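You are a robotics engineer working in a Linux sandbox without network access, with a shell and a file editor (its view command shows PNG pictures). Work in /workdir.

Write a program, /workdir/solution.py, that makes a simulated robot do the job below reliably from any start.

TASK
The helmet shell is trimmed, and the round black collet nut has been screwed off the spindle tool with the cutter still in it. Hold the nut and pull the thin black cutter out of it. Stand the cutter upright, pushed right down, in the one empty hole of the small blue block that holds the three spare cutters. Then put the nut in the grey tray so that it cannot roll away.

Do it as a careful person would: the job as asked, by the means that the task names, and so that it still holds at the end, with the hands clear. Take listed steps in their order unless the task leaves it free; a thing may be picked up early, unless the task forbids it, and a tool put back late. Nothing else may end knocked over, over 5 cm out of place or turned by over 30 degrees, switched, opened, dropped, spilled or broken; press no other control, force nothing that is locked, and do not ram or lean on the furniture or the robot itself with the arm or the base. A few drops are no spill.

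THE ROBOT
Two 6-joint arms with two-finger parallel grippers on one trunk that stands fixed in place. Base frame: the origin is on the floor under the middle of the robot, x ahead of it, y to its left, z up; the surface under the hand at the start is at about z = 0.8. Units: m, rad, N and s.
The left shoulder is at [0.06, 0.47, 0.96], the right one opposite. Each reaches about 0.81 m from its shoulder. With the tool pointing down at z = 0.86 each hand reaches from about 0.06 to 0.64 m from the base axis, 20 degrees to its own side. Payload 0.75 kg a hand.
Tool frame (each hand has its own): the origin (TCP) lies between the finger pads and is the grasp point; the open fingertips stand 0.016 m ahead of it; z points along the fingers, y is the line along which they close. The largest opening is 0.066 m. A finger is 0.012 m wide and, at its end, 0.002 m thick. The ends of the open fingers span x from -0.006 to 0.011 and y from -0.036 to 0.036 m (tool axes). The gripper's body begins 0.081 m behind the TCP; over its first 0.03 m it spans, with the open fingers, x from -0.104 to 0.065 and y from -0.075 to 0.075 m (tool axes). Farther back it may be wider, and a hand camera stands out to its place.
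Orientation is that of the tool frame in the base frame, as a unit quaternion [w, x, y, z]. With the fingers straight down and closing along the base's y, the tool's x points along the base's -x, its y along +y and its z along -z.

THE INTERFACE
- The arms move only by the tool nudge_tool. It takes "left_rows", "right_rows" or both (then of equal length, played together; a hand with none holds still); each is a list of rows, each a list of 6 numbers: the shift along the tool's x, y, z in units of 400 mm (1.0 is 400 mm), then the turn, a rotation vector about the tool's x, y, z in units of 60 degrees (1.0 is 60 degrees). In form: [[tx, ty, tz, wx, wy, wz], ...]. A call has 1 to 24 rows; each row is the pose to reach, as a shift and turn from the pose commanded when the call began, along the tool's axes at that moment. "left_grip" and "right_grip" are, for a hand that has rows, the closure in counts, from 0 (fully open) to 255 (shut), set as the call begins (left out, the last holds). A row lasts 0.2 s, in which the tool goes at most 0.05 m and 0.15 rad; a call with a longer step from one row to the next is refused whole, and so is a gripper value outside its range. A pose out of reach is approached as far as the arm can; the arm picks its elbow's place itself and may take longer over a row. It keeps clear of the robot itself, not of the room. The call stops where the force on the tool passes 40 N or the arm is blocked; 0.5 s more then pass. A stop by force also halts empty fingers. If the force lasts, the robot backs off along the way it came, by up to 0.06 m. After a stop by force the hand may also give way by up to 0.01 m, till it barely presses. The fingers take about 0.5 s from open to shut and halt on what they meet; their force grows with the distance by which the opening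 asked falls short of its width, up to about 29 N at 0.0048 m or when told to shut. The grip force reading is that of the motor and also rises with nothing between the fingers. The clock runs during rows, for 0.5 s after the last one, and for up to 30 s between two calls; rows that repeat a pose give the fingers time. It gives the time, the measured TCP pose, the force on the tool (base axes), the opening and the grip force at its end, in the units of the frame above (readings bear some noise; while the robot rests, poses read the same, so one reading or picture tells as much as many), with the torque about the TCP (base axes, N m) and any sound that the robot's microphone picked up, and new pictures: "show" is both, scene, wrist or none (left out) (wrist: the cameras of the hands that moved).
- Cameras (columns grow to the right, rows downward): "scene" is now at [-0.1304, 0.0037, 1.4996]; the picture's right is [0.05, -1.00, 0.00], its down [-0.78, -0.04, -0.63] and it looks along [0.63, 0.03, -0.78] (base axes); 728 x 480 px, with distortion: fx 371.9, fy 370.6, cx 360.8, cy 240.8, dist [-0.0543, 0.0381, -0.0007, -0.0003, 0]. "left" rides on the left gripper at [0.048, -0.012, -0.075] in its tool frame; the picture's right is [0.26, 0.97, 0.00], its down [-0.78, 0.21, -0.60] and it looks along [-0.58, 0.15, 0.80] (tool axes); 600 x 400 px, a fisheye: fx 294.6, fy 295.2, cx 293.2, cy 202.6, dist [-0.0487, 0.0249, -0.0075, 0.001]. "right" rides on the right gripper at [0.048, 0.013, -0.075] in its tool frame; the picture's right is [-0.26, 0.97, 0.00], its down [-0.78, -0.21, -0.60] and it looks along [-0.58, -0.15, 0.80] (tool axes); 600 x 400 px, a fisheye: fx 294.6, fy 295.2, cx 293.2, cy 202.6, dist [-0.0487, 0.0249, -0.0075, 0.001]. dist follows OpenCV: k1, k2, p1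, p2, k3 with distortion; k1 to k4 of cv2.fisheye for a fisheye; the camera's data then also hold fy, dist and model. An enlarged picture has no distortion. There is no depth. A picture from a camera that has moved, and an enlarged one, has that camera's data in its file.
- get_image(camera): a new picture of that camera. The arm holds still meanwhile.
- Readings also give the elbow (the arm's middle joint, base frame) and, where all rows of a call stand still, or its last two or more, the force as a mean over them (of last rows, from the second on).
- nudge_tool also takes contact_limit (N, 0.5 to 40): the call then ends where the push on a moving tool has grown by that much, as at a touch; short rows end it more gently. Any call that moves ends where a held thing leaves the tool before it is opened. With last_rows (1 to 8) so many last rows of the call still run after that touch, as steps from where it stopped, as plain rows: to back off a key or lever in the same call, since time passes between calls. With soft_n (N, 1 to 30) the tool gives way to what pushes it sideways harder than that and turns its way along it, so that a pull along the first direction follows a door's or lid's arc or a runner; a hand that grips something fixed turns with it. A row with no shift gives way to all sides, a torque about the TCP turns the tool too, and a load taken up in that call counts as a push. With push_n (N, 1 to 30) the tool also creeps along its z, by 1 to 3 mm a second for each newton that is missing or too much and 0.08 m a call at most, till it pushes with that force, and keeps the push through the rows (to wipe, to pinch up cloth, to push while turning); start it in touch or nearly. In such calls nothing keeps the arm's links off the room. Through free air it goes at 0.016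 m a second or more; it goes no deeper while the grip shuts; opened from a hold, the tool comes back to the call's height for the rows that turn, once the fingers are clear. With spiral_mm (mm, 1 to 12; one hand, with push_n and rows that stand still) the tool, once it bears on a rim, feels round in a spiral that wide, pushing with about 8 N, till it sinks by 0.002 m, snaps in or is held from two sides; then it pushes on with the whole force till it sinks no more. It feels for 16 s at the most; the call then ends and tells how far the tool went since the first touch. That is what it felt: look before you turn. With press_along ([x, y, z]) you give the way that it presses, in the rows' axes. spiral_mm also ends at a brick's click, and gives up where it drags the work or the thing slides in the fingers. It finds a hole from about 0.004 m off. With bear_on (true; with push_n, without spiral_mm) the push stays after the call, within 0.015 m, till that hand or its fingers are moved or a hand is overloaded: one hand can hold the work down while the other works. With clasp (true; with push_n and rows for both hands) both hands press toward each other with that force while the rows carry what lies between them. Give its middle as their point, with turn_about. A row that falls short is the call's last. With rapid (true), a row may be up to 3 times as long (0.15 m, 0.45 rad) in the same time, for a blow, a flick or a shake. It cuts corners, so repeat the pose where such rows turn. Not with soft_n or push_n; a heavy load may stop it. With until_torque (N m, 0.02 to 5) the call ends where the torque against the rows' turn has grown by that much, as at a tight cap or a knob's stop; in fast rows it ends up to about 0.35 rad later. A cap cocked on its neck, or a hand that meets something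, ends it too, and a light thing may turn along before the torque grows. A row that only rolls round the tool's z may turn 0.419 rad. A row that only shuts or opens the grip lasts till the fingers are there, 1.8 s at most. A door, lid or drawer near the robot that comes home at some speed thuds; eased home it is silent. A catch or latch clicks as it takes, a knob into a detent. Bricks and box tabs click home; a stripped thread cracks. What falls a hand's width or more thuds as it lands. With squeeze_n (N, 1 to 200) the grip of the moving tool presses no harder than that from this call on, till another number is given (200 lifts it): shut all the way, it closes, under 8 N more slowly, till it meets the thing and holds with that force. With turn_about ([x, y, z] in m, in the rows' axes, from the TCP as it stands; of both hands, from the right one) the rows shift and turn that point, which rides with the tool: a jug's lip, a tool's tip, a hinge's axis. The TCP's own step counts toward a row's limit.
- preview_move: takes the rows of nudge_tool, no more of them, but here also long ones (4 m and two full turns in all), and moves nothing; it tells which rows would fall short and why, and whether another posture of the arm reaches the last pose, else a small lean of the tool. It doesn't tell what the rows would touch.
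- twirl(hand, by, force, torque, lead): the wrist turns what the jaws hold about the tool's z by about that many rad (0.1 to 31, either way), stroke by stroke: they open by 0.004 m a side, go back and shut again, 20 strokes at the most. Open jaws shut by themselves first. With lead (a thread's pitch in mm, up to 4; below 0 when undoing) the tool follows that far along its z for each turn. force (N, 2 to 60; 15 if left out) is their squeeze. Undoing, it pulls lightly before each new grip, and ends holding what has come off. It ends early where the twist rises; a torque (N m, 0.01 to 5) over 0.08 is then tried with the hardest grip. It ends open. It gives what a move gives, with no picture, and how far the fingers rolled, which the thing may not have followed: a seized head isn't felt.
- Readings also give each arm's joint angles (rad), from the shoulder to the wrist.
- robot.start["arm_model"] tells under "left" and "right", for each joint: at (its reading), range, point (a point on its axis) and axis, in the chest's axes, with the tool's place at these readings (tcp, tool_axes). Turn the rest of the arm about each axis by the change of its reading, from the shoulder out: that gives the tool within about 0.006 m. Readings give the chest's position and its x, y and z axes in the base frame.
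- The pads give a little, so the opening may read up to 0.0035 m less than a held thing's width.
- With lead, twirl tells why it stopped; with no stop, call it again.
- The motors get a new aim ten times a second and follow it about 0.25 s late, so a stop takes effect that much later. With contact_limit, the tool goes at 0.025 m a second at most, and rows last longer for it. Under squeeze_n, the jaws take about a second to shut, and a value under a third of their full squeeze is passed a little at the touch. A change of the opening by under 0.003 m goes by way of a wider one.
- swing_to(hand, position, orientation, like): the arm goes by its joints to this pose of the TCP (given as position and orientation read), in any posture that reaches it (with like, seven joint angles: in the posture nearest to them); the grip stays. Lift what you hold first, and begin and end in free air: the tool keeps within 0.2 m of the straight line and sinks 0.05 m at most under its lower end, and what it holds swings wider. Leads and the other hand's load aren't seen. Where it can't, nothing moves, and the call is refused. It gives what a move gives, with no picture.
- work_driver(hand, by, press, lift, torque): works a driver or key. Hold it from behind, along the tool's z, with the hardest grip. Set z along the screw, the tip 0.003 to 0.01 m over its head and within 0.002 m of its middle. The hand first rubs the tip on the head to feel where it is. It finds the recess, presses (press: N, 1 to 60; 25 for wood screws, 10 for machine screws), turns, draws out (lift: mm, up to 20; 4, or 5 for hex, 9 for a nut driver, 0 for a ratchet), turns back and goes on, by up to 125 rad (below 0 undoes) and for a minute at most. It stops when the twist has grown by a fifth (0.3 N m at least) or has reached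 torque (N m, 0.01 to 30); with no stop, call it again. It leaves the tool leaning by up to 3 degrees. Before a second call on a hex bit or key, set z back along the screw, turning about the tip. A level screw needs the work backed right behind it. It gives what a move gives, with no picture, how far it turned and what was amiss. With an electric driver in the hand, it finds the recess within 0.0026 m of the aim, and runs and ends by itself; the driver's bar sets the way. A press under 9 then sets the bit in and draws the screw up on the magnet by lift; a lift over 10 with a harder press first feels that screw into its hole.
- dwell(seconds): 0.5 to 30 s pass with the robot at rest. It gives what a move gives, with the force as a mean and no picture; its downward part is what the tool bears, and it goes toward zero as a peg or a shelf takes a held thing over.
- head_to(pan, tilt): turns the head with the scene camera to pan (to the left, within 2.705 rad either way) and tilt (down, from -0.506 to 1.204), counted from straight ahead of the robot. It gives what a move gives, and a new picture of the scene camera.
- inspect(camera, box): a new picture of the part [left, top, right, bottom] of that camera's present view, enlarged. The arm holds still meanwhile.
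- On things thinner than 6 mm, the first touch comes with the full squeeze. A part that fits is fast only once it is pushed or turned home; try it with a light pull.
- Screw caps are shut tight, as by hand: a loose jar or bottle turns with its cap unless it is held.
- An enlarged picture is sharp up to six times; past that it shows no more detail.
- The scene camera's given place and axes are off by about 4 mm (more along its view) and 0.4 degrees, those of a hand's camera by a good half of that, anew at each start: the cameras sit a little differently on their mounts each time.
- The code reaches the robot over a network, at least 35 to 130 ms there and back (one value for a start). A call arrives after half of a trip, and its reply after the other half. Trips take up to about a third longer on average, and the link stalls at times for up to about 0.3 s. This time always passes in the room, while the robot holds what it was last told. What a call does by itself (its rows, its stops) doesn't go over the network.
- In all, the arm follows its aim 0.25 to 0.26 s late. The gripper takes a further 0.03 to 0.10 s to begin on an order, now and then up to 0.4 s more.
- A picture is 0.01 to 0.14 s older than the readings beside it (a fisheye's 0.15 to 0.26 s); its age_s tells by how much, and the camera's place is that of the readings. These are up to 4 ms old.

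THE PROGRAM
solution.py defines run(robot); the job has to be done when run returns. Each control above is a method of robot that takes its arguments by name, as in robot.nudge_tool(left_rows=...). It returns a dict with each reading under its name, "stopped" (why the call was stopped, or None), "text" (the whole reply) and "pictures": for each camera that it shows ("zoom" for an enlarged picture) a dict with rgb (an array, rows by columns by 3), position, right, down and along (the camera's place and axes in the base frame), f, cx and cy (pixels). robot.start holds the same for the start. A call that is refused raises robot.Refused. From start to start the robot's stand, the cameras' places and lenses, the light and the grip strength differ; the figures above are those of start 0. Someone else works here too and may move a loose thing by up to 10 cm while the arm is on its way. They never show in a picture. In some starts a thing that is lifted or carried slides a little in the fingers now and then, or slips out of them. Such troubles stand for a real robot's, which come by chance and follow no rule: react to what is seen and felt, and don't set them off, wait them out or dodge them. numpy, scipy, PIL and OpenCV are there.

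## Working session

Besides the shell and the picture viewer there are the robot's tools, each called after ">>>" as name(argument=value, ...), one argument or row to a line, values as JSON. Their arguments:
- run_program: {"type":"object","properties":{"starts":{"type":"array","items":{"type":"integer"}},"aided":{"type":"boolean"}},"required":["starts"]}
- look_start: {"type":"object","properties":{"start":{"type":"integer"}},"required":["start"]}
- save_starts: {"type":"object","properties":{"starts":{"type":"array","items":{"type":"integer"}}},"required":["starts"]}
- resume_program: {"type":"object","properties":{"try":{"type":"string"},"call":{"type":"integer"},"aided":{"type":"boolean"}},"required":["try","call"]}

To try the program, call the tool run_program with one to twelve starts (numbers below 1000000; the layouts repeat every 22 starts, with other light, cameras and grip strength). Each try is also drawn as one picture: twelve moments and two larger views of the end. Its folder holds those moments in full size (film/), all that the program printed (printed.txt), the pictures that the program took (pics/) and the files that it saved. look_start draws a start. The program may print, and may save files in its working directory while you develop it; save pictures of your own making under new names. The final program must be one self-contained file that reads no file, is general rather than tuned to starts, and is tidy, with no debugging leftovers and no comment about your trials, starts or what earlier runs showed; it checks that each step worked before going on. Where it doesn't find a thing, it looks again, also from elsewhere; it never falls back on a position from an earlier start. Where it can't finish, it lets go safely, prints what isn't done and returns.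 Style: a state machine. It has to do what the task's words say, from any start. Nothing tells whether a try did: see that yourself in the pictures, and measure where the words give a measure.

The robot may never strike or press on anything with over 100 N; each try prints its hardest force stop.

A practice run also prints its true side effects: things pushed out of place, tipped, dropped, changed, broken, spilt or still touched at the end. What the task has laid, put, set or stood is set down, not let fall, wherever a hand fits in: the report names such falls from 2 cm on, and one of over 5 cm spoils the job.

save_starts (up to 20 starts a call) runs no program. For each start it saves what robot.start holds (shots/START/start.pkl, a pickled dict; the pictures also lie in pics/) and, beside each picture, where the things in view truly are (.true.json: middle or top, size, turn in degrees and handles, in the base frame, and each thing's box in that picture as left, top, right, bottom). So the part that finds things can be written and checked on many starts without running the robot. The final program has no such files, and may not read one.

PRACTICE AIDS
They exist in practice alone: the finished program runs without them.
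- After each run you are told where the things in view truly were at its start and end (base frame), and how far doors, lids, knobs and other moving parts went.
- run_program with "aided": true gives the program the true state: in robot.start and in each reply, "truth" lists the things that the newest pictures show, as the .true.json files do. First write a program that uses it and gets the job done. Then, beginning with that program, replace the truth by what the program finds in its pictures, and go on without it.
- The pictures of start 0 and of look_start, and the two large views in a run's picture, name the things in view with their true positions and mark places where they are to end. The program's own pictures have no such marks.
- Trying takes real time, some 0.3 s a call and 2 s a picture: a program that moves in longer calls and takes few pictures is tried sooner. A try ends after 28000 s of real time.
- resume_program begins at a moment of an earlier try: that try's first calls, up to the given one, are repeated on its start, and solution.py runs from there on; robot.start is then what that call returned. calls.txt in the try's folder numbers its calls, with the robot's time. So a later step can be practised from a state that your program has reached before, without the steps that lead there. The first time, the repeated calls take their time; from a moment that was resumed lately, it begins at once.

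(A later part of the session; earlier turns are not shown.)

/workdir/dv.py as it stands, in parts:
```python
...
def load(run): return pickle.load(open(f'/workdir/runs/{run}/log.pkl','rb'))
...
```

>>> run_program(
  starts=[7,8,9,10,11,12,13,14,15,16,17,18],
)

```text
start 7: the program ran to its end; ended at 201 s after 129 calls; force stops 0; side effects: none; picture: runs/013_start7/film.png
truly, at the start (base frame, m): collet nut middle [0.47, -0.05, 0.812], turned -90.0 degrees; black router burr middle [0.47, -0.05, 0.839], turned -90.0 degrees; fourth burr stand hole top [0.45, 0.075, 0.808], turned -90.0 degrees; scrap tray middle [0.45, -0.24, 0.822], turned -90.0 degrees; thick router burr middle [0.45, 0.105, 0.833], turned -90.0 degrees; slim router burr middle [0.45, 0.135, 0.833], turned -90.0 degrees; medium router burr middle [0.45, 0.165, 0.833], turned -90.0 degrees; burr stand middle [0.45, 0.12, 0.815], turned -90.0 degrees; toggle clamp lever middle [0.629, -0.347, 0.917], turned to -0.0 degrees (shut 0.0, open 62.0); toggle clamp arm middle [0.768, -0.347, 0.916], turned to 0.0 degrees (shut -1.0, open 100.0)
truly, at the end (base frame, m): collet nut middle [0.452, -0.238, 0.816], turned -144.0 degrees; black router burr middle [0.448, 0.076, 0.833], turned -70.0 degrees; fourth burr stand hole top [0.449, 0.075, 0.808], turned -90.0 degrees; scrap tray middle [0.453, -0.238, 0.822], turned -90.0 degrees; medium router burr middle [0.45, 0.165, 0.833], turned -90.0 degrees; slim router burr middle [0.45, 0.135, 0.833], turned -90.0 degrees; thick router burr middle [0.45, 0.105, 0.833], turned -90.0 degrees; burr stand middle [0.45, 0.12, 0.815], turned -90.0 degrees; toggle clamp lever middle [0.629, -0.347, 0.917], turned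 to -0.0 degrees (shut 0.0, open 62.0)
truly, parts that move: toggle clamp lever turns from 0 (shut) to 62 (open) degrees: -0 at the start, -0 to -0 on the way, -0 at the end; toggle clamp arm turns from -1 (shut) to 100 (open) degrees: 0 at the start, 0 to 0 on the way, 0 at the end
Setback in fetch_nut: the right arm was stopped: stopped in row 8 (right hand): the held thing left the tool; the commanded pose is now the measured one.
Done: the cutter stands in the block and the nut stands in the tray.

start 8: the program ran to its end; ended at 175 s after 115 calls; force stops 0; side effects: none; picture: runs/013_start8/film.png
truly, at the start (base frame, m): collet nut middle [0.47, 0.05, 0.812], turned -90.0 degrees; black router burr middle [0.47, 0.05, 0.839], turned -90.0 degrees; fourth burr stand hole top [0.45, 0.175, 0.808], turned -90.0 degrees; scrap tray middle [0.45, -0.14, 0.822], turned -90.0 degrees; thick router burr middle [0.45, 0.205, 0.833], turned -90.0 degrees; slim router burr middle [0.45, 0.235, 0.833], turned -90.0 degrees; medium router burr middle [0.45, 0.265, 0.833], turned -90.0 degrees; burr stand middle [0.45, 0.22, 0.815], turned -90.0 degrees; toggle clamp lever middle [0.629, -0.247, 0.917], turned to -0.0 degrees (shut 0.0, open 62.0); spindle tool middle [0.69, 0.191, 0.867], turned 0.0 degrees
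truly, at the end (base frame, m): collet nut middle [0.448, -0.13, 0.816], turned -176.0 degrees; black router burr middle [0.45, 0.173, 0.833], turned -68.0 degrees; fourth burr stand hole top [0.45, 0.174, 0.808], turned -90.0 degrees; scrap tray middle [0.452, -0.137, 0.822], turned -90.0 degrees; medium router burr middle [0.45, 0.264, 0.833], turned -90.0 degrees; slim router burr middle [0.45, 0.234, 0.833], turned -90.0 degrees; thick router burr middle [0.45, 0.204, 0.833], turned -90.0 degrees; burr stand middle [0.45, 0.219, 0.815], turned -90.0 degrees; toggle clamp lever middle [0.629, -0.247, 0.917], turned to -0.0 degrees (shut 0.0, open 62.0)
truly, parts that move: toggle clamp lever turns from 0 (shut) to 62 (open) degrees: -0 at the start, -0 to -0 on the way, -0 at the end; toggle clamp arm turns from -1 (shut) to 100 (open) degrees: 0 at the start, 0 to 0 on the way, 0 at the end
Done: the cutter stands in the block and the nut stands in the tray.

start 9: the program ran to its end; ended at 164 s after 109 calls; force stops 0; side effects: none; picture: runs/013_start9/film.png
truly, at the start (base frame, m): collet nut middle [0.47, 0.0, 0.812], turned -90.0 degrees; black router burr middle [0.47, 0.0, 0.839], turned -90.0 degrees; fourth burr stand hole top [0.45, 0.125, 0.808], turned -90.0 degrees; scrap tray middle [0.45, -0.19, 0.822], turned -90.0 degrees; thick router burr middle [0.45, 0.155, 0.833], turned -90.0 degrees; slim router burr middle [0.45, 0.185, 0.833], turned -90.0 degrees; medium router burr middle [0.45, 0.215, 0.833], turned -90.0 degrees; burr stand middle [0.45, 0.17, 0.815], turned -90.0 degrees; toggle clamp lever middle [0.629, -0.297, 0.917], turned to -0.0 degrees (shut 0.0, open 62.0); spindle tool middle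 [0.69, 0.141, 0.867], turned 0.0 degrees
truly, at the end (base frame, m): collet nut middle [0.454, -0.185, 0.816], turned -98.0 degrees; black router burr middle [0.448, 0.125, 0.833], turned -21.0 degrees; fourth burr stand hole top [0.449, 0.125, 0.808], turned -91.0 degrees; scrap tray middle [0.45, -0.19, 0.822], turned -90.0 degrees; medium router burr middle [0.45, 0.215, 0.833], turned -91.0 degrees; slim router burr middle [0.449, 0.185, 0.833], turned -91.0 degrees; thick router burr middle [0.449, 0.155, 0.833], turned -91.0 degrees; burr stand middle [0.449, 0.17, 0.815], turned -91.0 degrees; toggle clamp lever middle [0.629, -0.297, 0.917], turned to -0.0 degrees (shut 0.0, open 62.0)
truly, parts that move: toggle clamp lever turns from 0 (shut) to 62 (open) degrees: -0 at the start, -0 to -0 on the way, -0 at the end; toggle clamp arm turns from -1 (shut) to 100 (open) degrees: 0 at the start, 0 to 0 on the way, 0 at the end
Done: the cutter stands in the block and the nut stands in the tray.

start 10: the program ran to its end; ended at 202 s after 132 calls; force stops 0; side effects: none; picture: runs/013_start10/film.png
truly, at the start (base frame, m): collet nut middle [0.47, -0.05, 0.812], turned -90.0 degrees; black router burr middle [0.47, -0.05, 0.839], turned -90.0 degrees; fourth burr stand hole top [0.45, 0.075, 0.808], turned -90.0 degrees; scrap tray middle [0.45, -0.24, 0.822], turned -90.0 degrees; thick router burr middle [0.45, 0.105, 0.833], turned -90.0 degrees; slim router burr middle [0.45, 0.135, 0.833], turned -90.0 degrees; burr stand middle [0.45, 0.12, 0.815], turned -90.0 degrees; medium router burr middle [0.45, 0.165, 0.833], turned -90.0 degrees; toggle clamp lever middle [0.629, -0.347, 0.917], turned to -0.0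 degrees (shut 0.0, open 62.0); spindle tool middle [0.69, 0.091, 0.867], turned 0.0 degrees; toggle clamp arm middle [0.768, -0.347, 0.916], turned to 0.0 degrees (shut -1.0, open 100.0)
truly, at the end (base frame, m): collet nut middle [0.446, -0.237, 0.816], turned -69.0 degrees; black router burr middle [0.45, 0.074, 0.833], turned -34.0 degrees; fourth burr stand hole top [0.45, 0.075, 0.808], turned -90.0 degrees; scrap tray middle [0.452, -0.239, 0.822], turned -90.0 degrees; medium router burr middle [0.45, 0.165, 0.833], turned -90.0 degrees; slim router burr middle [0.45, 0.135, 0.833], turned -90.0 degrees; toggle clamp lever middle [0.629, -0.347, 0.917], turned to -0.0 degrees (shut 0.0, open 62.0); thick router burr middle [0.45, 0.105, 0.833], turned -90.0 degrees; burr stand middle [0.45, 0.12, 0.815], turned -90.0 degrees
truly, parts that move: toggle clamp lever turns from 0 (shut) to 62 (open) degrees: -0 at the start, -0 to -0 on the way, -0 at the end; toggle clamp arm turns from -1 (shut) to 100 (open) degrees: 0 at the start, 0 to 0 on the way, 0 at the end
Setback in stow_nut: the right arm was stopped: stopped in row 9 (right hand): the held thing left the tool; the commanded pose is now the measured one.
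Done: the cutter stands in the block and the nut stands in the tray.

start 11: the program ran to its end; ended at 176 s after 114 calls; force stops 0; side effects: none; picture: runs/013_start11/film.png
truly, at the start (base frame, m): collet nut middle [0.47, 0.05, 0.812], turned -90.0 degrees; black router burr middle [0.47, 0.05, 0.839], turned -90.0 degrees; fourth burr stand hole top [0.45, 0.175, 0.808], turned -90.0 degrees; scrap tray middle [0.45, -0.14, 0.822], turned -90.0 degrees; thick router burr middle [0.45, 0.205, 0.833], turned -90.0 degrees; slim router burr middle [0.45, 0.235, 0.833], turned -90.0 degrees; medium router burr middle [0.45, 0.265, 0.833], turned -90.0 degrees; burr stand middle [0.45, 0.22, 0.815], turned -90.0 degrees; toggle clamp lever middle [0.629, -0.247, 0.917], turned to -0.0 degrees (shut 0.0, open 62.0); spindle tool middle [0.69, 0.191, 0.867], turned 0.0 degrees
truly, at the end (base frame, m): collet nut middle [0.453, -0.132, 0.816], turned -175.0 degrees; black router burr middle [0.45, 0.174, 0.833], turned -62.0 degrees; fourth burr stand hole top [0.45, 0.175, 0.808], turned -90.0 degrees; scrap tray middle [0.451, -0.139, 0.822], turned -90.0 degrees; medium router burr middle [0.45, 0.265, 0.833], turned -90.0 degrees; slim router burr middle [0.45, 0.235, 0.833], turned -90.0 degrees; thick router burr middle [0.45, 0.205, 0.833], turned -90.0 degrees; burr stand middle [0.45, 0.22, 0.815], turned -90.0 degrees; toggle clamp lever middle [0.629, -0.247, 0.917], turned to -0.0 degrees (shut 0.0, open 62.0)
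truly, parts that move: toggle clamp lever turns from 0 (shut) to 62 (open) degrees: -0 at the start, -0 to -0 on the way, -0 at the end; toggle clamp arm turns from -1 (shut) to 100 (open) degrees: 0 at the start, 0 to 0 on the way, 0 at the end
Done: the cutter stands in the block and the nut stands in the tray.

start 12: the program ran to its end; ended at 185 s after 119 calls; force stops 0; side effects: none; picture: runs/013_start12/film.png
truly, at the start (base frame, m): collet nut middle [0.47, 0.0, 0.812], turned -90.0 degrees; black router burr middle [0.47, 0.0, 0.839], turned -90.0 degrees; fourth burr stand hole top [0.45, 0.125, 0.808], turned -90.0 degrees; scrap tray middle [0.45, -0.19, 0.822], turned -90.0 degrees; thick router burr middle [0.45, 0.155, 0.833], turned -90.0 degrees; slim router burr middle [0.45, 0.185, 0.833], turned -90.0 degrees; burr stand middle [0.45, 0.17, 0.815], turned -90.0 degrees; medium router burr middle [0.45, 0.215, 0.833], turned -90.0 degrees; toggle clamp lever middle [0.629, -0.297, 0.917], turned to -0.0 degrees (shut 0.0, open 62.0)
truly, at the end (base frame, m): collet nut middle [0.452, -0.186, 0.816], turned -93.0 degrees; black router burr middle [0.449, 0.125, 0.833], turned -5.0 degrees; fourth burr stand hole top [0.449, 0.125, 0.808], turned -90.0 degrees; scrap tray middle [0.452, -0.188, 0.822], turned -90.0 degrees; medium router burr middle [0.45, 0.215, 0.833], turned -90.0 degrees; slim router burr middle [0.45, 0.185, 0.833], turned -90.0 degrees; thick router burr middle [0.449, 0.155, 0.833], turned -90.0 degrees; burr stand middle [0.45, 0.17, 0.815], turned -90.0 degrees; toggle clamp lever middle [0.629, -0.297, 0.917], turned to -0.0 degrees (shut 0.0, open 62.0)
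truly, parts that move: toggle clamp lever turns from 0 (shut) to 62 (open) degrees: -0 at the start, -0 to -0 on the way, -0 at the end; toggle clamp arm turns from -1 (shut) to 100 (open) degrees: 0 at the start, 0 to 0 on the way, 0 at the end
Done: the cutter stands in the block and the nut stands in the tray.

start 13: the program ran to its end; ended at 164 s after 112 calls; force stops 0; side effects: none; picture: runs/013_start13/film.png
truly, at the start (base frame, m): collet nut middle [0.47, -0.05, 0.812], turned -90.0 degrees; black router burr middle [0.47, -0.05, 0.839], turned -90.0 degrees; fourth burr stand hole top [0.45, 0.075, 0.808], turned -90.0 degrees; scrap tray middle [0.45, -0.24, 0.822], turned -90.0 degrees; thick router burr middle [0.45, 0.105, 0.833], turned -90.0 degrees; slim router burr middle [0.45, 0.135, 0.833], turned -90.0 degrees; medium router burr middle [0.45, 0.165, 0.833], turned -90.0 degrees; burr stand middle [0.45, 0.12, 0.815], turned -90.0 degrees; toggle clamp lever middle [0.629, -0.347, 0.917], turned to -0.0 degrees (shut 0.0, open 62.0); spindle tool middle [0.69, 0.091, 0.867], turned 0.0 degrees
truly, at the end (base frame, m): collet nut middle [0.447, -0.237, 0.816], turned -95.0 degrees; black router burr middle [0.448, 0.074, 0.833], turned -10.0 degrees; fourth burr stand hole top [0.449, 0.075, 0.808], turned -90.0 degrees; scrap tray middle [0.45, -0.24, 0.822], turned -90.0 degrees; medium router burr middle [0.45, 0.165, 0.833], turned -90.0 degrees; slim router burr middle [0.45, 0.135, 0.833], turned -90.0 degrees; thick router burr middle [0.449, 0.105, 0.833], turned -90.0 degrees; burr stand middle [0.449, 0.12, 0.815], turned -90.0 degrees; toggle clamp lever middle [0.629, -0.347, 0.917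], turned to -0.0 degrees (shut 0.0, open 62.0)
truly, parts that move: toggle clamp lever turns from 0 (shut) to 62 (open) degrees: -0 at the start, -0 to -0 on the way, -0 at the end; toggle clamp arm turns from -1 (shut) to 100 (open) degrees: 0 at the start, 0 to 0 on the way, 0 at the end
Done: the cutter stands in the block and the nut stands in the tray.

start 14: the program ran to its end; ended at 180 s after 120 calls; force stops 0; side effects: none; picture: runs/013_start14/film.png
truly, at the start (base frame, m): collet nut middle [0.47, 0.05, 0.812], turned -90.0 degrees; black router burr middle [0.47, 0.05, 0.839], turned -90.0 degrees; fourth burr stand hole top [0.45, 0.175, 0.808], turned -90.0 degrees; scrap tray middle [0.45, -0.14, 0.822], turned -90.0 degrees; thick router burr middle [0.45, 0.205, 0.833], turned -90.0 degrees; slim router burr middle [0.45, 0.235, 0.833], turned -90.0 degrees; toggle clamp lever middle [0.629, -0.247, 0.917], turned to -0.0 degrees (shut 0.0, open 62.0); burr stand middle [0.45, 0.22, 0.815], turned -90.0 degrees; medium router burr middle [0.45, 0.265, 0.833], turned -90.0 degrees
truly, at the end (base frame, m): collet nut middle [0.451, -0.13, 0.816], turned -143.0 degrees; black router burr middle [0.45, 0.175, 0.833], turned -38.0 degrees; fourth burr stand hole top [0.451, 0.174, 0.808], turned -90.0 degrees; scrap tray middle [0.452, -0.139, 0.822], turned -90.0 degrees; medium router burr middle [0.451, 0.264, 0.833], turned -90.0 degrees; slim router burr middle [0.451, 0.234, 0.833], turned -90.0 degrees; thick router burr middle [0.451, 0.204, 0.833], turned -90.0 degrees; burr stand middle [0.451, 0.219, 0.815], turned -90.0 degrees; toggle clamp lever middle [0.629, -0.247, 0.917], turned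 to -0.0 degrees (shut 0.0, open 62.0)
truly, parts that move: toggle clamp lever turns from 0 (shut) to 62 (open) degrees: -0 at the start, -0 to -0 on the way, -0 at the end; toggle clamp arm turns from -1 (shut) to 100 (open) degrees: 0 at the start, 0 to 0 on the way, 0 at the end
Done: the cutter stands in the block and the nut stands in the tray.

start 15: the program ran to its end; ended at 173 s after 112 calls; force stops 0; side effects: none; picture: runs/013_start15/film.png
truly, at the start (base frame, m): collet nut middle [0.47, 0.05, 0.812], turned -90.0 degrees; black router burr middle [0.47, 0.05, 0.839], turned -90.0 degrees; fourth burr stand hole top [0.45, 0.175, 0.808], turned -90.0 degrees; scrap tray middle [0.45, -0.14, 0.822], turned -90.0 degrees; thick router burr middle [0.45, 0.205, 0.833], turned -90.0 degrees; slim router burr middle [0.45, 0.235, 0.833], turned -90.0 degrees; burr stand middle [0.45, 0.22, 0.815], turned -90.0 degrees; medium router burr middle [0.45, 0.265, 0.833], turned -90.0 degrees; toggle clamp lever middle [0.629, -0.247, 0.917], turned to -0.0 degrees (shut 0.0, open 62.0); spindle tool middle [0.69, 0.191, 0.867], turned 0.0 degrees
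truly, at the end (base frame, m): collet nut middle [0.452, -0.141, 0.816], turned -177.0 degrees; black router burr middle [0.45, 0.172, 0.833], turned -69.0 degrees; fourth burr stand hole top [0.449, 0.174, 0.808], turned -90.0 degrees; scrap tray middle [0.451, -0.139, 0.822], turned -90.0 degrees; slim router burr middle [0.45, 0.234, 0.833], turned -90.0 degrees; thick router burr middle [0.449, 0.204, 0.833], turned -90.0 degrees; burr stand middle [0.45, 0.219, 0.815], turned -90.0 degrees; toggle clamp lever middle [0.629, -0.247, 0.917], turned to -0.0 degrees (shut 0.0, open 62.0)
truly, parts that move: toggle clamp lever turns from 0 (shut) to 62 (open) degrees: -0 at the start, -0 to -0 on the way, -0 at the end; toggle clamp arm turns from -1 (shut) to 100 (open) degrees: 0 at the start, 0 to 0 on the way, 0 at the end
Done: the cutter stands in the block and the nut stands in the tray.

start 16: the program ran to its end; ended at 173 s after 113 calls; force stops 0; side effects: none; picture: runs/013_start16/film.png
truly, at the start (base frame, m): collet nut middle [0.47, 0.05, 0.812], turned -90.0 degrees; black router burr middle [0.47, 0.05, 0.839], turned -90.0 degrees; fourth burr stand hole top [0.45, 0.175, 0.808], turned -90.0 degrees; scrap tray middle [0.45, -0.14, 0.822], turned -90.0 degrees; thick router burr middle [0.45, 0.205, 0.833], turned -90.0 degrees; slim router burr middle [0.45, 0.235, 0.833], turned -90.0 degrees; medium router burr middle [0.45, 0.265, 0.833], turned -90.0 degrees; burr stand middle [0.45, 0.22, 0.815], turned -90.0 degrees; toggle clamp lever middle [0.629, -0.247, 0.917], turned to -0.0 degrees (shut 0.0, open 62.0); spindle tool middle [0.69, 0.191, 0.867], turned 0.0 degrees
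truly, at the end (base frame, m): collet nut middle [0.449, -0.132, 0.816], turned -177.0 degrees; black router burr middle [0.451, 0.176, 0.833], turned -72.0 degrees; fourth burr stand hole top [0.451, 0.175, 0.808], turned -90.0 degrees; scrap tray middle [0.451, -0.14, 0.822], turned -90.0 degrees; medium router burr middle [0.45, 0.265, 0.833], turned -90.0 degrees; slim router burr middle [0.451, 0.235, 0.833], turned -90.0 degrees; thick router burr middle [0.451, 0.205, 0.833], turned -90.0 degrees; burr stand middle [0.451, 0.22, 0.815], turned -90.0 degrees; toggle clamp lever middle [0.629, -0.247, 0.917], turned to -0.0 degrees (shut 0.0, open 62.0)
truly, parts that move: toggle clamp lever turns from 0 (shut) to 62 (open) degrees: -0 at the start, -0 to -0 on the way, -0 at the end; toggle clamp arm turns from -1 (shut) to 100 (open) degrees: 0 at the start, 0 to 0 on the way, 0 at the end
Done: the cutter stands in the block and the nut stands in the tray.

start 17: the program ran to its end; ended at 177 s after 116 calls; force stops 0; side effects: none; picture: runs/013_start17/film.png
truly, at the start (base frame, m): collet nut middle [0.47, 0.05, 0.812], turned -90.0 degrees; black router burr middle [0.47, 0.05, 0.839], turned -90.0 degrees; fourth burr stand hole top [0.45, 0.175, 0.808], turned -90.0 degrees; scrap tray middle [0.45, -0.14, 0.822], turned -90.0 degrees; thick router burr middle [0.45, 0.205, 0.833], turned -90.0 degrees; slim router burr middle [0.45, 0.235, 0.833], turned -90.0 degrees; burr stand middle [0.45, 0.22, 0.815], turned -90.0 degrees; medium router burr middle [0.45, 0.265, 0.833], turned -90.0 degrees; toggle clamp lever middle [0.629, -0.247, 0.917], turned to -0.0 degrees (shut 0.0, open 62.0); spindle tool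 middle [0.69, 0.191, 0.867], turned 0.0 degrees
truly, at the end (base frame, m): collet nut middle [0.454, -0.138, 0.816], turned -146.0 degrees; black router burr middle [0.451, 0.172, 0.833], turned -39.0 degrees; fourth burr stand hole top [0.45, 0.173, 0.808], turned -90.0 degrees; scrap tray middle [0.451, -0.146, 0.822], turned -90.0 degrees; slim router burr middle [0.45, 0.233, 0.833], turned -90.0 degrees; thick router burr middle [0.45, 0.203, 0.833], turned -90.0 degrees; burr stand middle [0.45, 0.218, 0.815], turned -90.0 degrees; toggle clamp lever middle [0.629, -0.247, 0.917], turned to -0.0 degrees (shut 0.0, open 62.0)
truly, parts that move: toggle clamp lever turns from 0 (shut) to 62 (open) degrees: -0 at the start, -0 to -0 on the way, -0 at the end; toggle clamp arm turns from -1 (shut) to 100 (open) degrees: 0 at the start, 0 to 0 on the way, 0 at the end
Done: the cutter stands in the block and the nut stands in the tray.

start 18: the program ran to its end; ended at 226 s after 144 calls; force stops 1, the hardest at 40 N; side effects: none; picture: runs/013_start18/film.png
truly, at the start (base frame, m): collet nut middle [0.47, 0.05, 0.812], turned -90.0 degrees; black router burr middle [0.47, 0.05, 0.839], turned -90.0 degrees; fourth burr stand hole top [0.45, 0.175, 0.808], turned -90.0 degrees; scrap tray middle [0.45, -0.14, 0.822], turned -90.0 degrees; thick router burr middle [0.45, 0.205, 0.833], turned -90.0 degrees; slim router burr middle [0.45, 0.235, 0.833], turned -90.0 degrees; medium router burr middle [0.45, 0.265, 0.833], turned -90.0 degrees; burr stand middle [0.45, 0.22, 0.815], turned -90.0 degrees; toggle clamp lever middle [0.629, -0.247, 0.917], turned to -0.0 degrees (shut 0.0, open 62.0); spindle tool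 middle [0.69, 0.191, 0.867], turned 0.0 degrees
truly, at the end (base frame, m): collet nut middle [0.449, -0.136, 0.816], turned -145.0 degrees; black router burr middle [0.449, 0.176, 0.833], turned -37.0 degrees; fourth burr stand hole top [0.45, 0.175, 0.808], turned -90.0 degrees; scrap tray middle [0.451, -0.138, 0.822], turned -90.0 degrees; medium router burr middle [0.45, 0.265, 0.833], turned -90.0 degrees; slim router burr middle [0.45, 0.235, 0.833], turned -90.0 degrees; thick router burr middle [0.45, 0.205, 0.833], turned -90.0 degrees; burr stand middle [0.45, 0.22, 0.815], turned -90.0 degrees; toggle clamp lever middle [0.629, -0.247, 0.917], turned to -0.0 degrees (shut 0.0, open 62.0)
truly, parts that move: toggle clamp lever turns from 0 (shut) to 62 (open) degrees: -0 at the start, -0 to -0 on the way, -0 at the end; toggle clamp arm turns from -1 (shut) to 100 (open) degrees: 0 at the start, 0 to 0 on the way, 0 at the end
Setback in fetch_nut: the right arm was stopped: stopped in row 3 (right hand): the force on the tool passed its limit at 40 N (the readings are from after the stop); the commanded pose is now the measured one.
Done: the cutter stands in the block and the nut stands in the tray.
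```

```bash
cd /workdir; head -32 runs/013_start18/notes.txt | cut -c1-170; echo; grep -hE "SETBACK|STOPPED|seated|lowered|slid" runs/013_start*/notes.txt | cut -c1-120; grep -A22 "== stow_nut" runs/013_start10/notes.txt | grep -vE "fit|block|tray|==" | cut -c1-150
```

```text
[0] == prepare
[2] fit left tips 0.99 s1.2 [ 1.3 -0.4 -2.7] []
[4] fit right tips 1.00 s1.0 [ 1.6  0.4 -2. ] []
[4] == survey
[6] block 0.922 [446.  218.9 800. ] 90.188 [ 76.1 -12.5  -8.9 -14.7]
[6] tray 0.778 [ 445.6 -139.4  800. ] 90.157
[7] nut [465.   48.4 800. ] [  0.   0. 100.] [(0.92, 0.89), (0.78, 0.64)]
[7] fit  head 1.00 s0.3 [0.2 0.1 0.1] [ 0.1 -0.   0.1]
[7] == choose
[7] == fetch_nut
[7] nut by right ([464.9  48.2 822.5] h62 l22) ([309.9  99.8 822.5] h66 l22)
[11] fit right nut 0.90 s0.7 [ 0.3 -0.2 -0.   0.9 -0.8 -1.1] [-2.6 -3.2 -0.4]
[13] fit right nut 0.88 s0.9 [-0.2  0.1 -0.1  0.5  0.1 -1.2] [ 0.7 -1.6 -0. ]
[17] grasp nut right 0.04
[17] carry [15. 15. 15. 15. 15. 30. 30. 30. 30. 30. 30. 30. 30.]
[19] STOPPED stopped in row 3 (right hand): the force on the tool passed its limit at 40 N (the readings are from after the stop); the commanded pose is now the measured 
[19] SETBACK the right arm was stopped: stopped in row 3 (right hand): the force on the tool passed its limit at 40 N (the readings are from after the stop); the commande
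[19] == recover
[30] == prepare
[30] == survey
[31] block 0.944 [446.  218.9 800. ] 90.287 [ 76.4 -11.5  -8.3 -13.5]
[31] tray 0.775 [ 445.7 -139.4  800. ] 90.181
[32] nut [463.1  47.2 800. ] [  0.   0. 100.] [(0.94, 0.89), (0.78, 0.63)]
[32] fit  head 1.00 s0.2 [0.1 0.1 0.1] [ 0.  -0.2  0.1]
[32] == choose
[32] == fetch_nut
[32] nut by right ([463.   47.  822.5] h62 l22) ([309.9  99.8 822.5] h66 l22)
[36] fit right nut 0.91 s0.7 [ 0.4 -0.3 -0.   0.3 -0.9  0.6] [-4.2 -2.  -0.3]
[38] fit right nut 0.92 s1.1 [-0.2  0.2 -0.1  0.4  0.  -0.9] [ 0.2 -1.7  0. ]
[42] grasp nut right 0.041
[42] carry [15. 15. 15. 15. 15. 15. 15. 15. 15. 15. 15. 15. 15.]
[50] down [3.5 1.1 1.4]

[81] lowered [ -0.8  -2.  -21.9]
[86] seated 0.964 [ 0.2 -0.9 -0.4] [ -0.1  -0.6 100. ]
[103] STOPPED stopped in row 9 (right hand): the held thing left the tool; the commanded pose is now the measured one
[103] SETBACK the right arm was stopped: stopped in row 9 (right hand): the held thing left the tool; the commanded pose
[77] lowered [ -1.    0.1 -22.7]
[82] seated 1.0 [-0.1 -0.5 -0.3] [ -0.8  -0.6 100. ]
[81] lowered [  0.1   0.5 -22.2]
[86] seated 0.982 [-0.3 -0.3 -0.2] [ -0.9  -0.3 100. ]
[77] lowered [ -1.2   0.9 -23.3]
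[82] seated 1.0 [-0.4 -0.3 -0.8] [ -1.   -0.8 100. ]
[67] fit left slid 1.00 s0.6 [-0.8 -0.1 -0.4] [-0.3 -2.4  0.3]
[84] lowered [  0.    0.6 -21.9]
[89] seated 1.0 [-0.4  0.8 -0.6] [ -0.9  -0.2 100. ]
[77] lowered [ -0.4  -1.6 -22.3]
[82] seated 0.982 [-0.  -1.4 -0.4] [ -0.4  -0.9 100. ]
[63] fit left slid 1.00 s0.6 [ 0.1  0.  -0.2] [-0.2 -3.6  0.3]
[77] lowered [  0.    0.9 -21.1]
[82] seated 0.982 [-0.2  0.7 -0.3] [ -0.1  -0.1 100. ]
[63] fit left slid 1.00 s1.0 [ 1.   0.1 -1.2] [-0.3 -6.2  0.3]
[79] lowered [  0.8  -1.2 -21.5]
[84] seated 1.0 [ 0.2 -1.3 -0.3] [ -0.4  -0.9 100. ]
[19] STOPPED stopped in row 3 (right hand): the force on the tool passed its limit at 40 N (the readings are from after 
[19] SETBACK the right arm was stopped: stopped in row 3 (right hand): the force on the tool passed its limit at 40 N (t
[107] lowered [ -0.4   0.4 -22. ]
[112] seated 1.0 [-0.5  1.  -0.5] [ -1.2   0.2 100. ]
[16] STOPPED stopped in row 8 (right hand): the held thing left the tool; the commanded pose is now the measured one
[16] SETBACK the right arm was stopped: stopped in row 8 (right hand): the held thing left the tool; the commanded pose 
[78] fit left slid 0.99 s0.8 [-0.1 -0.1  0.9] [-0.4 -3.4  0.4]
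[94] lowered [ -1.8   0.1 -22.1]
[99] seated 1.0 [-0.4  0.5 -0.8] [ -1.3  -0.3 100. ]
[67] fit left slid 0.99 s0.4 [0.  0.1 0.6] [-0.1 -2.4  0.1]
[78] lowered [  0.4  -0.5 -22.1]
[83] seated 1.0 [-0.1 -0.5 -0.3] [ -0.4  -0.7 100. ]
[74] lowered [ -0.8   0.4 -22.3]
[79] seated 0.983 [-0.2  0.3 -0.6] [ -1.   -0.2 100. ]
[91] nut by right ([344.9  10.5 822.4] h59 l30) ([ 441.8 -240.5  826.4] h1 l30)
[101] grasp nut right 0.04
[101] carry [15. 15. 15. 15. 30. 60. 60. 60. 60. 60. 45. 15. 15.]
[103] STOPPED stopped in row 9 (right hand): the held thing left the tool; the commanded pose is now the measured one
[103] SETBACK the right arm was stopped: stopped in row 9 (right hand): the held thing left the tool; the commanded pose is now the measured one
[109] nut [378.9 -61.  800. ] [  0.   0. 100.] [(0.98, 0.99), (0.73, 0.3)]
[109] nut by right ([377.5 -61.1 822.4] h2 l30) ([ 442.  -240.9  826.4] h1 l30)
[116] grasp nut right 0.041
[116] carry [15. 30. 45. 60. 60. 60. 60. 60. 60. 45. 15. 15. 15.]
[125] down [ 1.7  2.  -0.3]
[132] nut [ 442.3 -240.9  800. ] [  0.   0. 100.] [(0.96, 0.99), (0.81, 0.48)]
```

```bash
cd /workdir && cat > tr.py <<'E'
"""tr.py RUN side from to : print a hand's readings per call"""
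import sys,pickle,numpy as np
np.set_printoptions(precision=1,suppress=True,linewidth=200)
start,log=pickle.load(open(f'/workdir/runs/{sys.argv[1]}/log.pkl','rb')); s=sys.argv[2]
for i in range(int(sys.argv[3]),min(len(log),int(sys.argv[4]))+1):
    c,k,r=log[i-1]
    if s+'_position' in r and (s+'_rows' in k):
        print(i,len(k[s+'_rows']),k.get(s+'_grip',''),np.array(r[s+'_position'])*1e3,np.array(r[s+'_force']),round(r[s+'_opening']*1e3,1),[(t['name'][-4:],t.get('centre')) for t in r.get('truth',[]) if t['name'] in('collet nut','scrap tray')],(r['stopped'] or '')[:40])
    elif c!='nudge_tool': print(i,c)
E
python3 tr.py 013_start18 right 7 26; ls runs/013_start18/film
```

```text
7 inspect
8 3 0 [ 268.8 -371.5 1030.5] [6.9 5.2 3.1] 66.1 [] 
9 14  [ 391.8 -105.4  969.7] [-12.7 -12.8  -3.5] 66.1 [] 
10 13  [447.   13.9 953.5] [ -9.4 -10.4  -0.1] 66.1 [] 
11 inspect
12 8  [462.4  27.5 868.2] [-19.3 -24.   -0.6] 66.1 [] 
13 inspect
14 8  [472.   49.7 827.8] [-14.  -18.4   2.6] 66.1 [] 
15 4  [468.2  46.3 815.5] [-20.4 -25.1   2.3] 66.1 [] 
16 3  [473.2  48.4 826.4] [ 2.9  4.4 -0.4] 66.1 [] 
17 3 255 [473.7  48.2 826.8] [-6.4 -7.2 -0.4] 39.9 [] 
18 2  [474.5  48.1 839.4] [-3.3 -3.2 -8.1] 39.9 [] 
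19 16  [468.6  47.1 835.9] [-16.4 -19.6  -1.5] 39.9 [] stopped in row 3 (right hand): the force
20 1  [468.   46.  827.2] [-22.5 -28.1  -0.9] 39.9 [] 
21 1  [468.4  46.5 827.3] [ 6.2  8.8 -2.3] 39.9 [] 
22 1  [468.8  47.2 827.8] [10.4 13.3 -1.3] 39.9 [] 
23 1  [469.3  48.  827. ] [24.2 29.   0.3] 39.9 [] 
24 2  [469.4  48.  827.1] [-13.1 -15.1   4.1] 39.9 [] 
25 4  [470.   48.2 826.9] [12.1 14.9  2.3] 39.9 [] 
26 3 0 [470.   48.3 826.9] [-1.  -1.5  0. ] 65.8 [] 
00_0s.png
01_14s.png
02_30s.png
03_43s.png
04_62s.png
05_80s.png
06_98s.png
07_120s.png
08_145s.png
09_163s.png
10_194s.png
11_226s.png
```

```bash
cd /workdir && python3 - <<'E'
import pickle,glob,numpy as np
A=[]
for f in glob.glob('runs/013_start*/log.pkl'):
    start,log=pickle.load(open(f,'rb'))
    for c,k,r in log:
        for s in('left','right'):
            if s+'_rows' in k: A.append((r[s+'_joint angles'][3],np.linalg.norm(r[s+'_force']),abs(r[s+'_joint angles'][5])))
A=np.array(A)
for lo in np.arange(0.3,1.6,0.1):
    m=(A[:,0]>=lo)&(A[:,0]<lo+0.1)
    if m.any(): print(f'{lo:.1f} n={m.sum()} median {np.median(A[m,1]):.0f} max {A[m,1].max():.0f}')
E
for s in 17 8 7 9; do echo start $s; grep -E "\] (tray|down|nut by)" runs/013_start$s/notes.txt | cut -c1-110; done; python3 tr.py 013_start17 right 96 116
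```

```text
0.5 n=1 median 9 max 9
0.6 n=19 median 23 max 38
0.7 n=9 median 29 max 38
0.8 n=9 median 22 max 31
0.9 n=5 median 9 max 20
1.0 n=44 median 10 max 31
1.1 n=27 median 20 max 26
1.2 n=60 median 12 max 23
1.3 n=81 median 13 max 25
1.4 n=63 median 14 max 23
1.5 n=89 median 10 max 21
start 17
[6] tray 0.756 [ 448.4 -143.6  800. ] 89.679
[7] nut by right ([470.1  44.4 822.5] h61 l22) ([309.9  99.8 822.5] h66 l22)
[21] down [-0.3  2.6  5.7]
[28] tray 0.734 [ 448.4 -143.4  800. ] 89.544
[88] tray 0.742 [ 448.7 -143.6  800. ] 89.78
[89] nut by right ([306.8  99.8 822.4] h67 l30) ([ 447.3 -143.6  826.4] h0 l30)
[109] down [-0.2  2.8 -3.9]
[115] tray 0.845 [ 450.  -149.5  800. ] 89.899
start 8
[6] tray 0.854 [ 449.  -138.4  800. ] 89.748
[7] nut by left ([472.8  45.8 822.4] h-46 l30) ([309.4 101.3 822.4] h-66 l30)
[24] down [ 1.4 -1.9 -1.8]
[30] tray 0.829 [ 449.1 -138.6  800. ] 89.747
[87] tray 0.833 [ 449.1 -138.5  800. ] 89.742
[88] nut by right ([309.7  98.4 822.4] h66 l30) ([ 447.7 -138.5  826.4] h0 l30)
[108] down [ 2.2  2.6 -1.3]
[114] tray 0.804 [ 456.2 -139.8  800. ] 90.174
start 7
[6] tray 0.879 [ 455.8 -240.9  800. ] 90.29
[7] nut by right ([473.8 -51.4 822.4] h15 l30) ([339.3   8.8 822.4] h60 l30)
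[21] tray 0.882 [ 455.9 -240.9  800. ] 90.261
[22] nut by right ([446.4 -25.  822.4] h49 l30) ([339.3   8.8 822.4] h60 l30)
[39] down [-0.5  2.7  1.2]
[46] tray 0.893 [ 455.8 -240.9  800. ] 90.295
[103] tray 0.893 [ 455.8 -240.9  800. ] 90.305
[104] nut by right ([337.2  11.8 822.4] h60 l30) ([ 454.4 -240.9  826.4] h0 l30)
[122] down [ 2.6  1.1 -0.4]
[128] tray 0.858 [ 458.5 -238.2  800. ] 90.246
start 9
[6] tray 0.757 [ 449.  -189.4  800. ] 90.172
[7] nut by right ([469.5  -4.7 822.4] h9 l30) ([309.4  68.7 822.4] h65 l30)
[20] down [ 0.5  1.2 10.5]
[27] tray 0.753 [ 449.1 -189.4  800. ] 90.174
[83] tray 0.75 [ 449.  -189.4  800. ] 90.151
[84] nut by right ([312.8  69.7 822.5] h65 l22) ([ 448.7 -189.4  826.5] h6 l22)
[102] down [2.5 1.  6.2]
[108] tray 0.74 [ 449.  -189.8  800. ] 90.143
96 9  [308.9 110.  832.7] [ -8.4 -18.9   3.6] 65.9 [] 
97 3  [307.6 107.3 826.1] [-1.1 -2.3  2.9] 65.5 [] 
98 3  [307.3 106.5 826.1] [ -3.8 -13.4   0.8] 65.9 [] 
99 3 255 [306.5 106.9 826.3] [-2.8 -7.3  2.1] 40.6 [] 
100 2  [306.7 104.8 833.2] [ 2.4  5.4 -9.4] 40.6 [] 
101 15  [404.3 -62.7 886.6] [11.3 17.  -6.7] 40.6 [] 
102 14  [ 445.2 -133.6  845.3] [1.9 4.1 4.4] 40.6 [] 
103 2  [ 445.4 -132.9  835.1] [2.1 3.7 5.5] 40.6 [] 
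104 1  [ 445.  -133.3  832.7] [-7.8 -9.1  1.2] 40.6 [] 
105 1  [ 444.6 -134.   829.3] [-11.8 -12.    1.7] 40.6 [] 
106 1  [ 444.6 -134.   826.2] [-10.1 -12.9   4.5] 40.6 [] 
107 1  [ 444.9 -131.8  824.4] [2.  1.3 3.5] 40.6 [] 
108 2  [ 444.1 -131.7  823.3] [3.5 5.5 7.8] 40.2 [] 
109 2  [ 444.2 -131.8  823.2] [0.9 3.2 9.3] 40.2 [] 
110 4  [ 444.8 -130.6  823.9] [ 4.   4.5 -3.1] 40.2 [] 
111 3 0 [ 444.8 -129.4  824.4] [ 6.4  5.9 -3.7] 65.9 [] 
112 4  [ 424.2 -128.7  860.7] [12.2 13.  -7.9] 65.9 [] 
113 4  [ 417.4 -130.5  932.9] [ -1.5  -1.  -10.3] 65.9 [] 
114 14  [ 269.3 -365.2 1033.8] [9.9 7.6 5.2] 65.9 [] 
115 inspect
116 inspect
```

```bash
cd /workdir && grep -E "carry" runs/013_start17/notes.txt; python3 tr.py 013_start9 right 14 22; cp solution.py /tmp/sol_keep.py; python3 - <<'E'
import pickle,numpy as np
start,log=pickle.load(open('runs/013_start17/log.pkl','rb'))
calls=[(c,k) for c,k,r in log[100:113]]
open('solution.py','w').write('''
import numpy as np
from scipy.spatial.transform import Rotation as Ro
CALLS=%r
def run(robot):
    for n,(c,k) in enumerate(CALLS):
        rows=np.array(k['right_rows']); P=np.zeros(3); R=Ro.identity()
        for part in np.array_split(rows,max(1,len(rows)//3)):
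            rel=[np.r_[R.inv().apply(r[:3]-P),(R.inv()*Ro.from_rotvec(r[3:]*np.pi/3)).as_rotvec()*3/np.pi].tolist() for r in part]
            P,R=part[-1][:3],Ro.from_rotvec(part[-1][3:]*np.pi/3)
            r=robot.nudge_tool(**dict(k,right_rows=rel,show='both'))
            print(101+n,[round(v*1e3) for v in r['right_position']],[t['centre'] for t in r['truth'] if t['name'] in('collet nut','scrap tray')])
''' % (calls,))
E
```

```text
[16] carry [15. 15. 15. 15. 15. 15. 15. 15. 15. 15. 15. 15. 15.]
[60] carry [15. 15. 15. 15. 15. 15. 15. 15. 15. 15. 15. 15. 15.]
[99] carry [15. 15. 15. 15. 30. 60. 60. 60. 60. 60. 45. 30. 15.]
14 3 255 [477.9  -5.6 823.9] [-5.6 -6.   3.5] 39.9 [] 
15 2  [476.7  -9.7 827.1] [ 9.4 15.7 -8.2] 39.6 [] 
16 19  [313.7  64.7 828.1] [ 4.3  7.6 -9.5] 38.4 [] 
17 1  [315.9  71.  832.2] [ -7.6 -18.6   2.1] 38.4 [] 
18 1  [314.7  68.5 830.5] [ -5.7 -14.7   1.3] 38.4 [] 
19 2  [314.3  68.7 828.4] [3.3 3.8 5. ] 38.4 [] 
20 2  [314.5  69.5 828.1] [2.2 1.8 8. ] 38.1 [] 
21 4  [314.5  69.1 828.2] [-4.7 -7.6 -5.4] 38.1 [] 
22 3 0 [315.3  69.4 828.7] [ 2.9  5.7 -3.9] 66.0 [] 
```

>>> resume_program(
  try="013_start17",
  call=100,
  aided=true,
)

```text
start 17: the program ran to its end; ended at 177 s after 20 calls; force stops 0; side effects: none; picture: runs/014_start17/film.png
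truly, at the start (base frame, m): collet nut middle [0.47, 0.05, 0.812], turned -90.0 degrees; black router burr middle [0.47, 0.05, 0.839], turned -90.0 degrees; fourth burr stand hole top [0.45, 0.175, 0.808], turned -90.0 degrees; scrap tray middle [0.45, -0.14, 0.822], turned -90.0 degrees; thick router burr middle [0.45, 0.205, 0.833], turned -90.0 degrees; slim router burr middle [0.45, 0.235, 0.833], turned -90.0 degrees; burr stand middle [0.45, 0.22, 0.815], turned -90.0 degrees; medium router burr middle [0.45, 0.265, 0.833], turned -90.0 degrees; toggle clamp lever middle [0.629, -0.247, 0.917], turned to -0.0 degrees (shut 0.0, open 62.0); spindle tool middle [0.69, 0.191, 0.867], turned 0.0 degrees
truly, at the end (base frame, m): collet nut middle [0.453, -0.141, 0.816], turned -145.0 degrees; black router burr middle [0.451, 0.172, 0.833], turned -39.0 degrees; fourth burr stand hole top [0.45, 0.173, 0.808], turned -90.0 degrees; scrap tray middle [0.452, -0.147, 0.822], turned -90.0 degrees; toggle clamp lever middle [0.629, -0.247, 0.917], turned to -0.0 degrees (shut 0.0, open 62.0); slim router burr middle [0.45, 0.233, 0.833], turned -90.0 degrees; thick router burr middle [0.45, 0.203, 0.833], turned -90.0 degrees; burr stand middle [0.45, 0.218, 0.815], turned -90.0 degrees; toggle clamp arm middle [0.768, -0.247, 0.916], turned to 0.0 degrees (shut -1.0, open 100.0); carbon helmet shell middle [0.827, -0.238, 0.981], turned -90.0 degrees; carbon offcut middle [0.715, -0.429, 0.911], turned -90.0 degrees; spindle tool middle [0.69, 0.191, 0.867], turned 0.0 degrees
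truly, parts that move: toggle clamp lever turns from 0 (shut) to 62 (open) degrees: -0 at the start, -0 to -0 on the way, -0 at the end; toggle clamp arm turns from -1 (shut) to 100 (open) degrees: 0 at the start, 0 to 0 on the way, 0 at the end
101 [326, 72, 830] [[0.33, 0.069, 0.816], [0.45, -0.14, 0.822]]
101 [345, 40, 835] [[0.35, 0.037, 0.822], [0.45, -0.14, 0.822]]
101 [365, 4, 878] [[0.371, 0.002, 0.866], [0.45, -0.14, 0.822]]
101 [385, -30, 884] [[0.391, -0.032, 0.873], [0.45, -0.14, 0.822]]
101 [404, -63, 886] [[0.411, -0.066, 0.876], [0.45, -0.14, 0.822]]
102 [424, -98, 873] [[0.432, -0.101, 0.864], [0.45, -0.14, 0.822]]
102 [440, -124, 853] [[0.447, -0.128, 0.845], [0.45, -0.14, 0.822]]
102 [445, -134, 845] [[0.452, -0.137, 0.837], [0.45, -0.14, 0.822]]
102 [445, -134, 844] [[0.453, -0.138, 0.836], [0.45, -0.14, 0.822]]
103 [446, -133, 836] [[0.454, -0.137, 0.827], [0.45, -0.14, 0.822]]
104 [446, -134, 833] [[0.454, -0.138, 0.825], [0.45, -0.14, 0.822]]
105 [446, -134, 831] [[0.454, -0.137, 0.823], [0.45, -0.14, 0.822]]
106 [446, -133, 828] [[0.454, -0.137, 0.82], [0.45, -0.14, 0.822]]
107 [444, -132, 824] [[0.452, -0.136, 0.816], [0.45, -0.14, 0.822]]
108 [443, -132, 824] [[0.452, -0.136, 0.816], [0.45, -0.14, 0.822]]
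109 [444, -132, 823] [[0.453, -0.136, 0.816], [0.451, -0.14, 0.822]]
110 [445, -131, 824] [[0.453, -0.134, 0.816], [0.451, -0.139, 0.822]]
111 [445, -130, 824] [[0.453, -0.141, 0.816], [0.452, -0.147, 0.822]]
112 [424, -129, 861] [[0.453, -0.141, 0.816], [0.452, -0.147, 0.822]]
113 [417, -130, 933] [[0.453, -0.141, 0.816], [0.452, -0.147, 0.822]]
```

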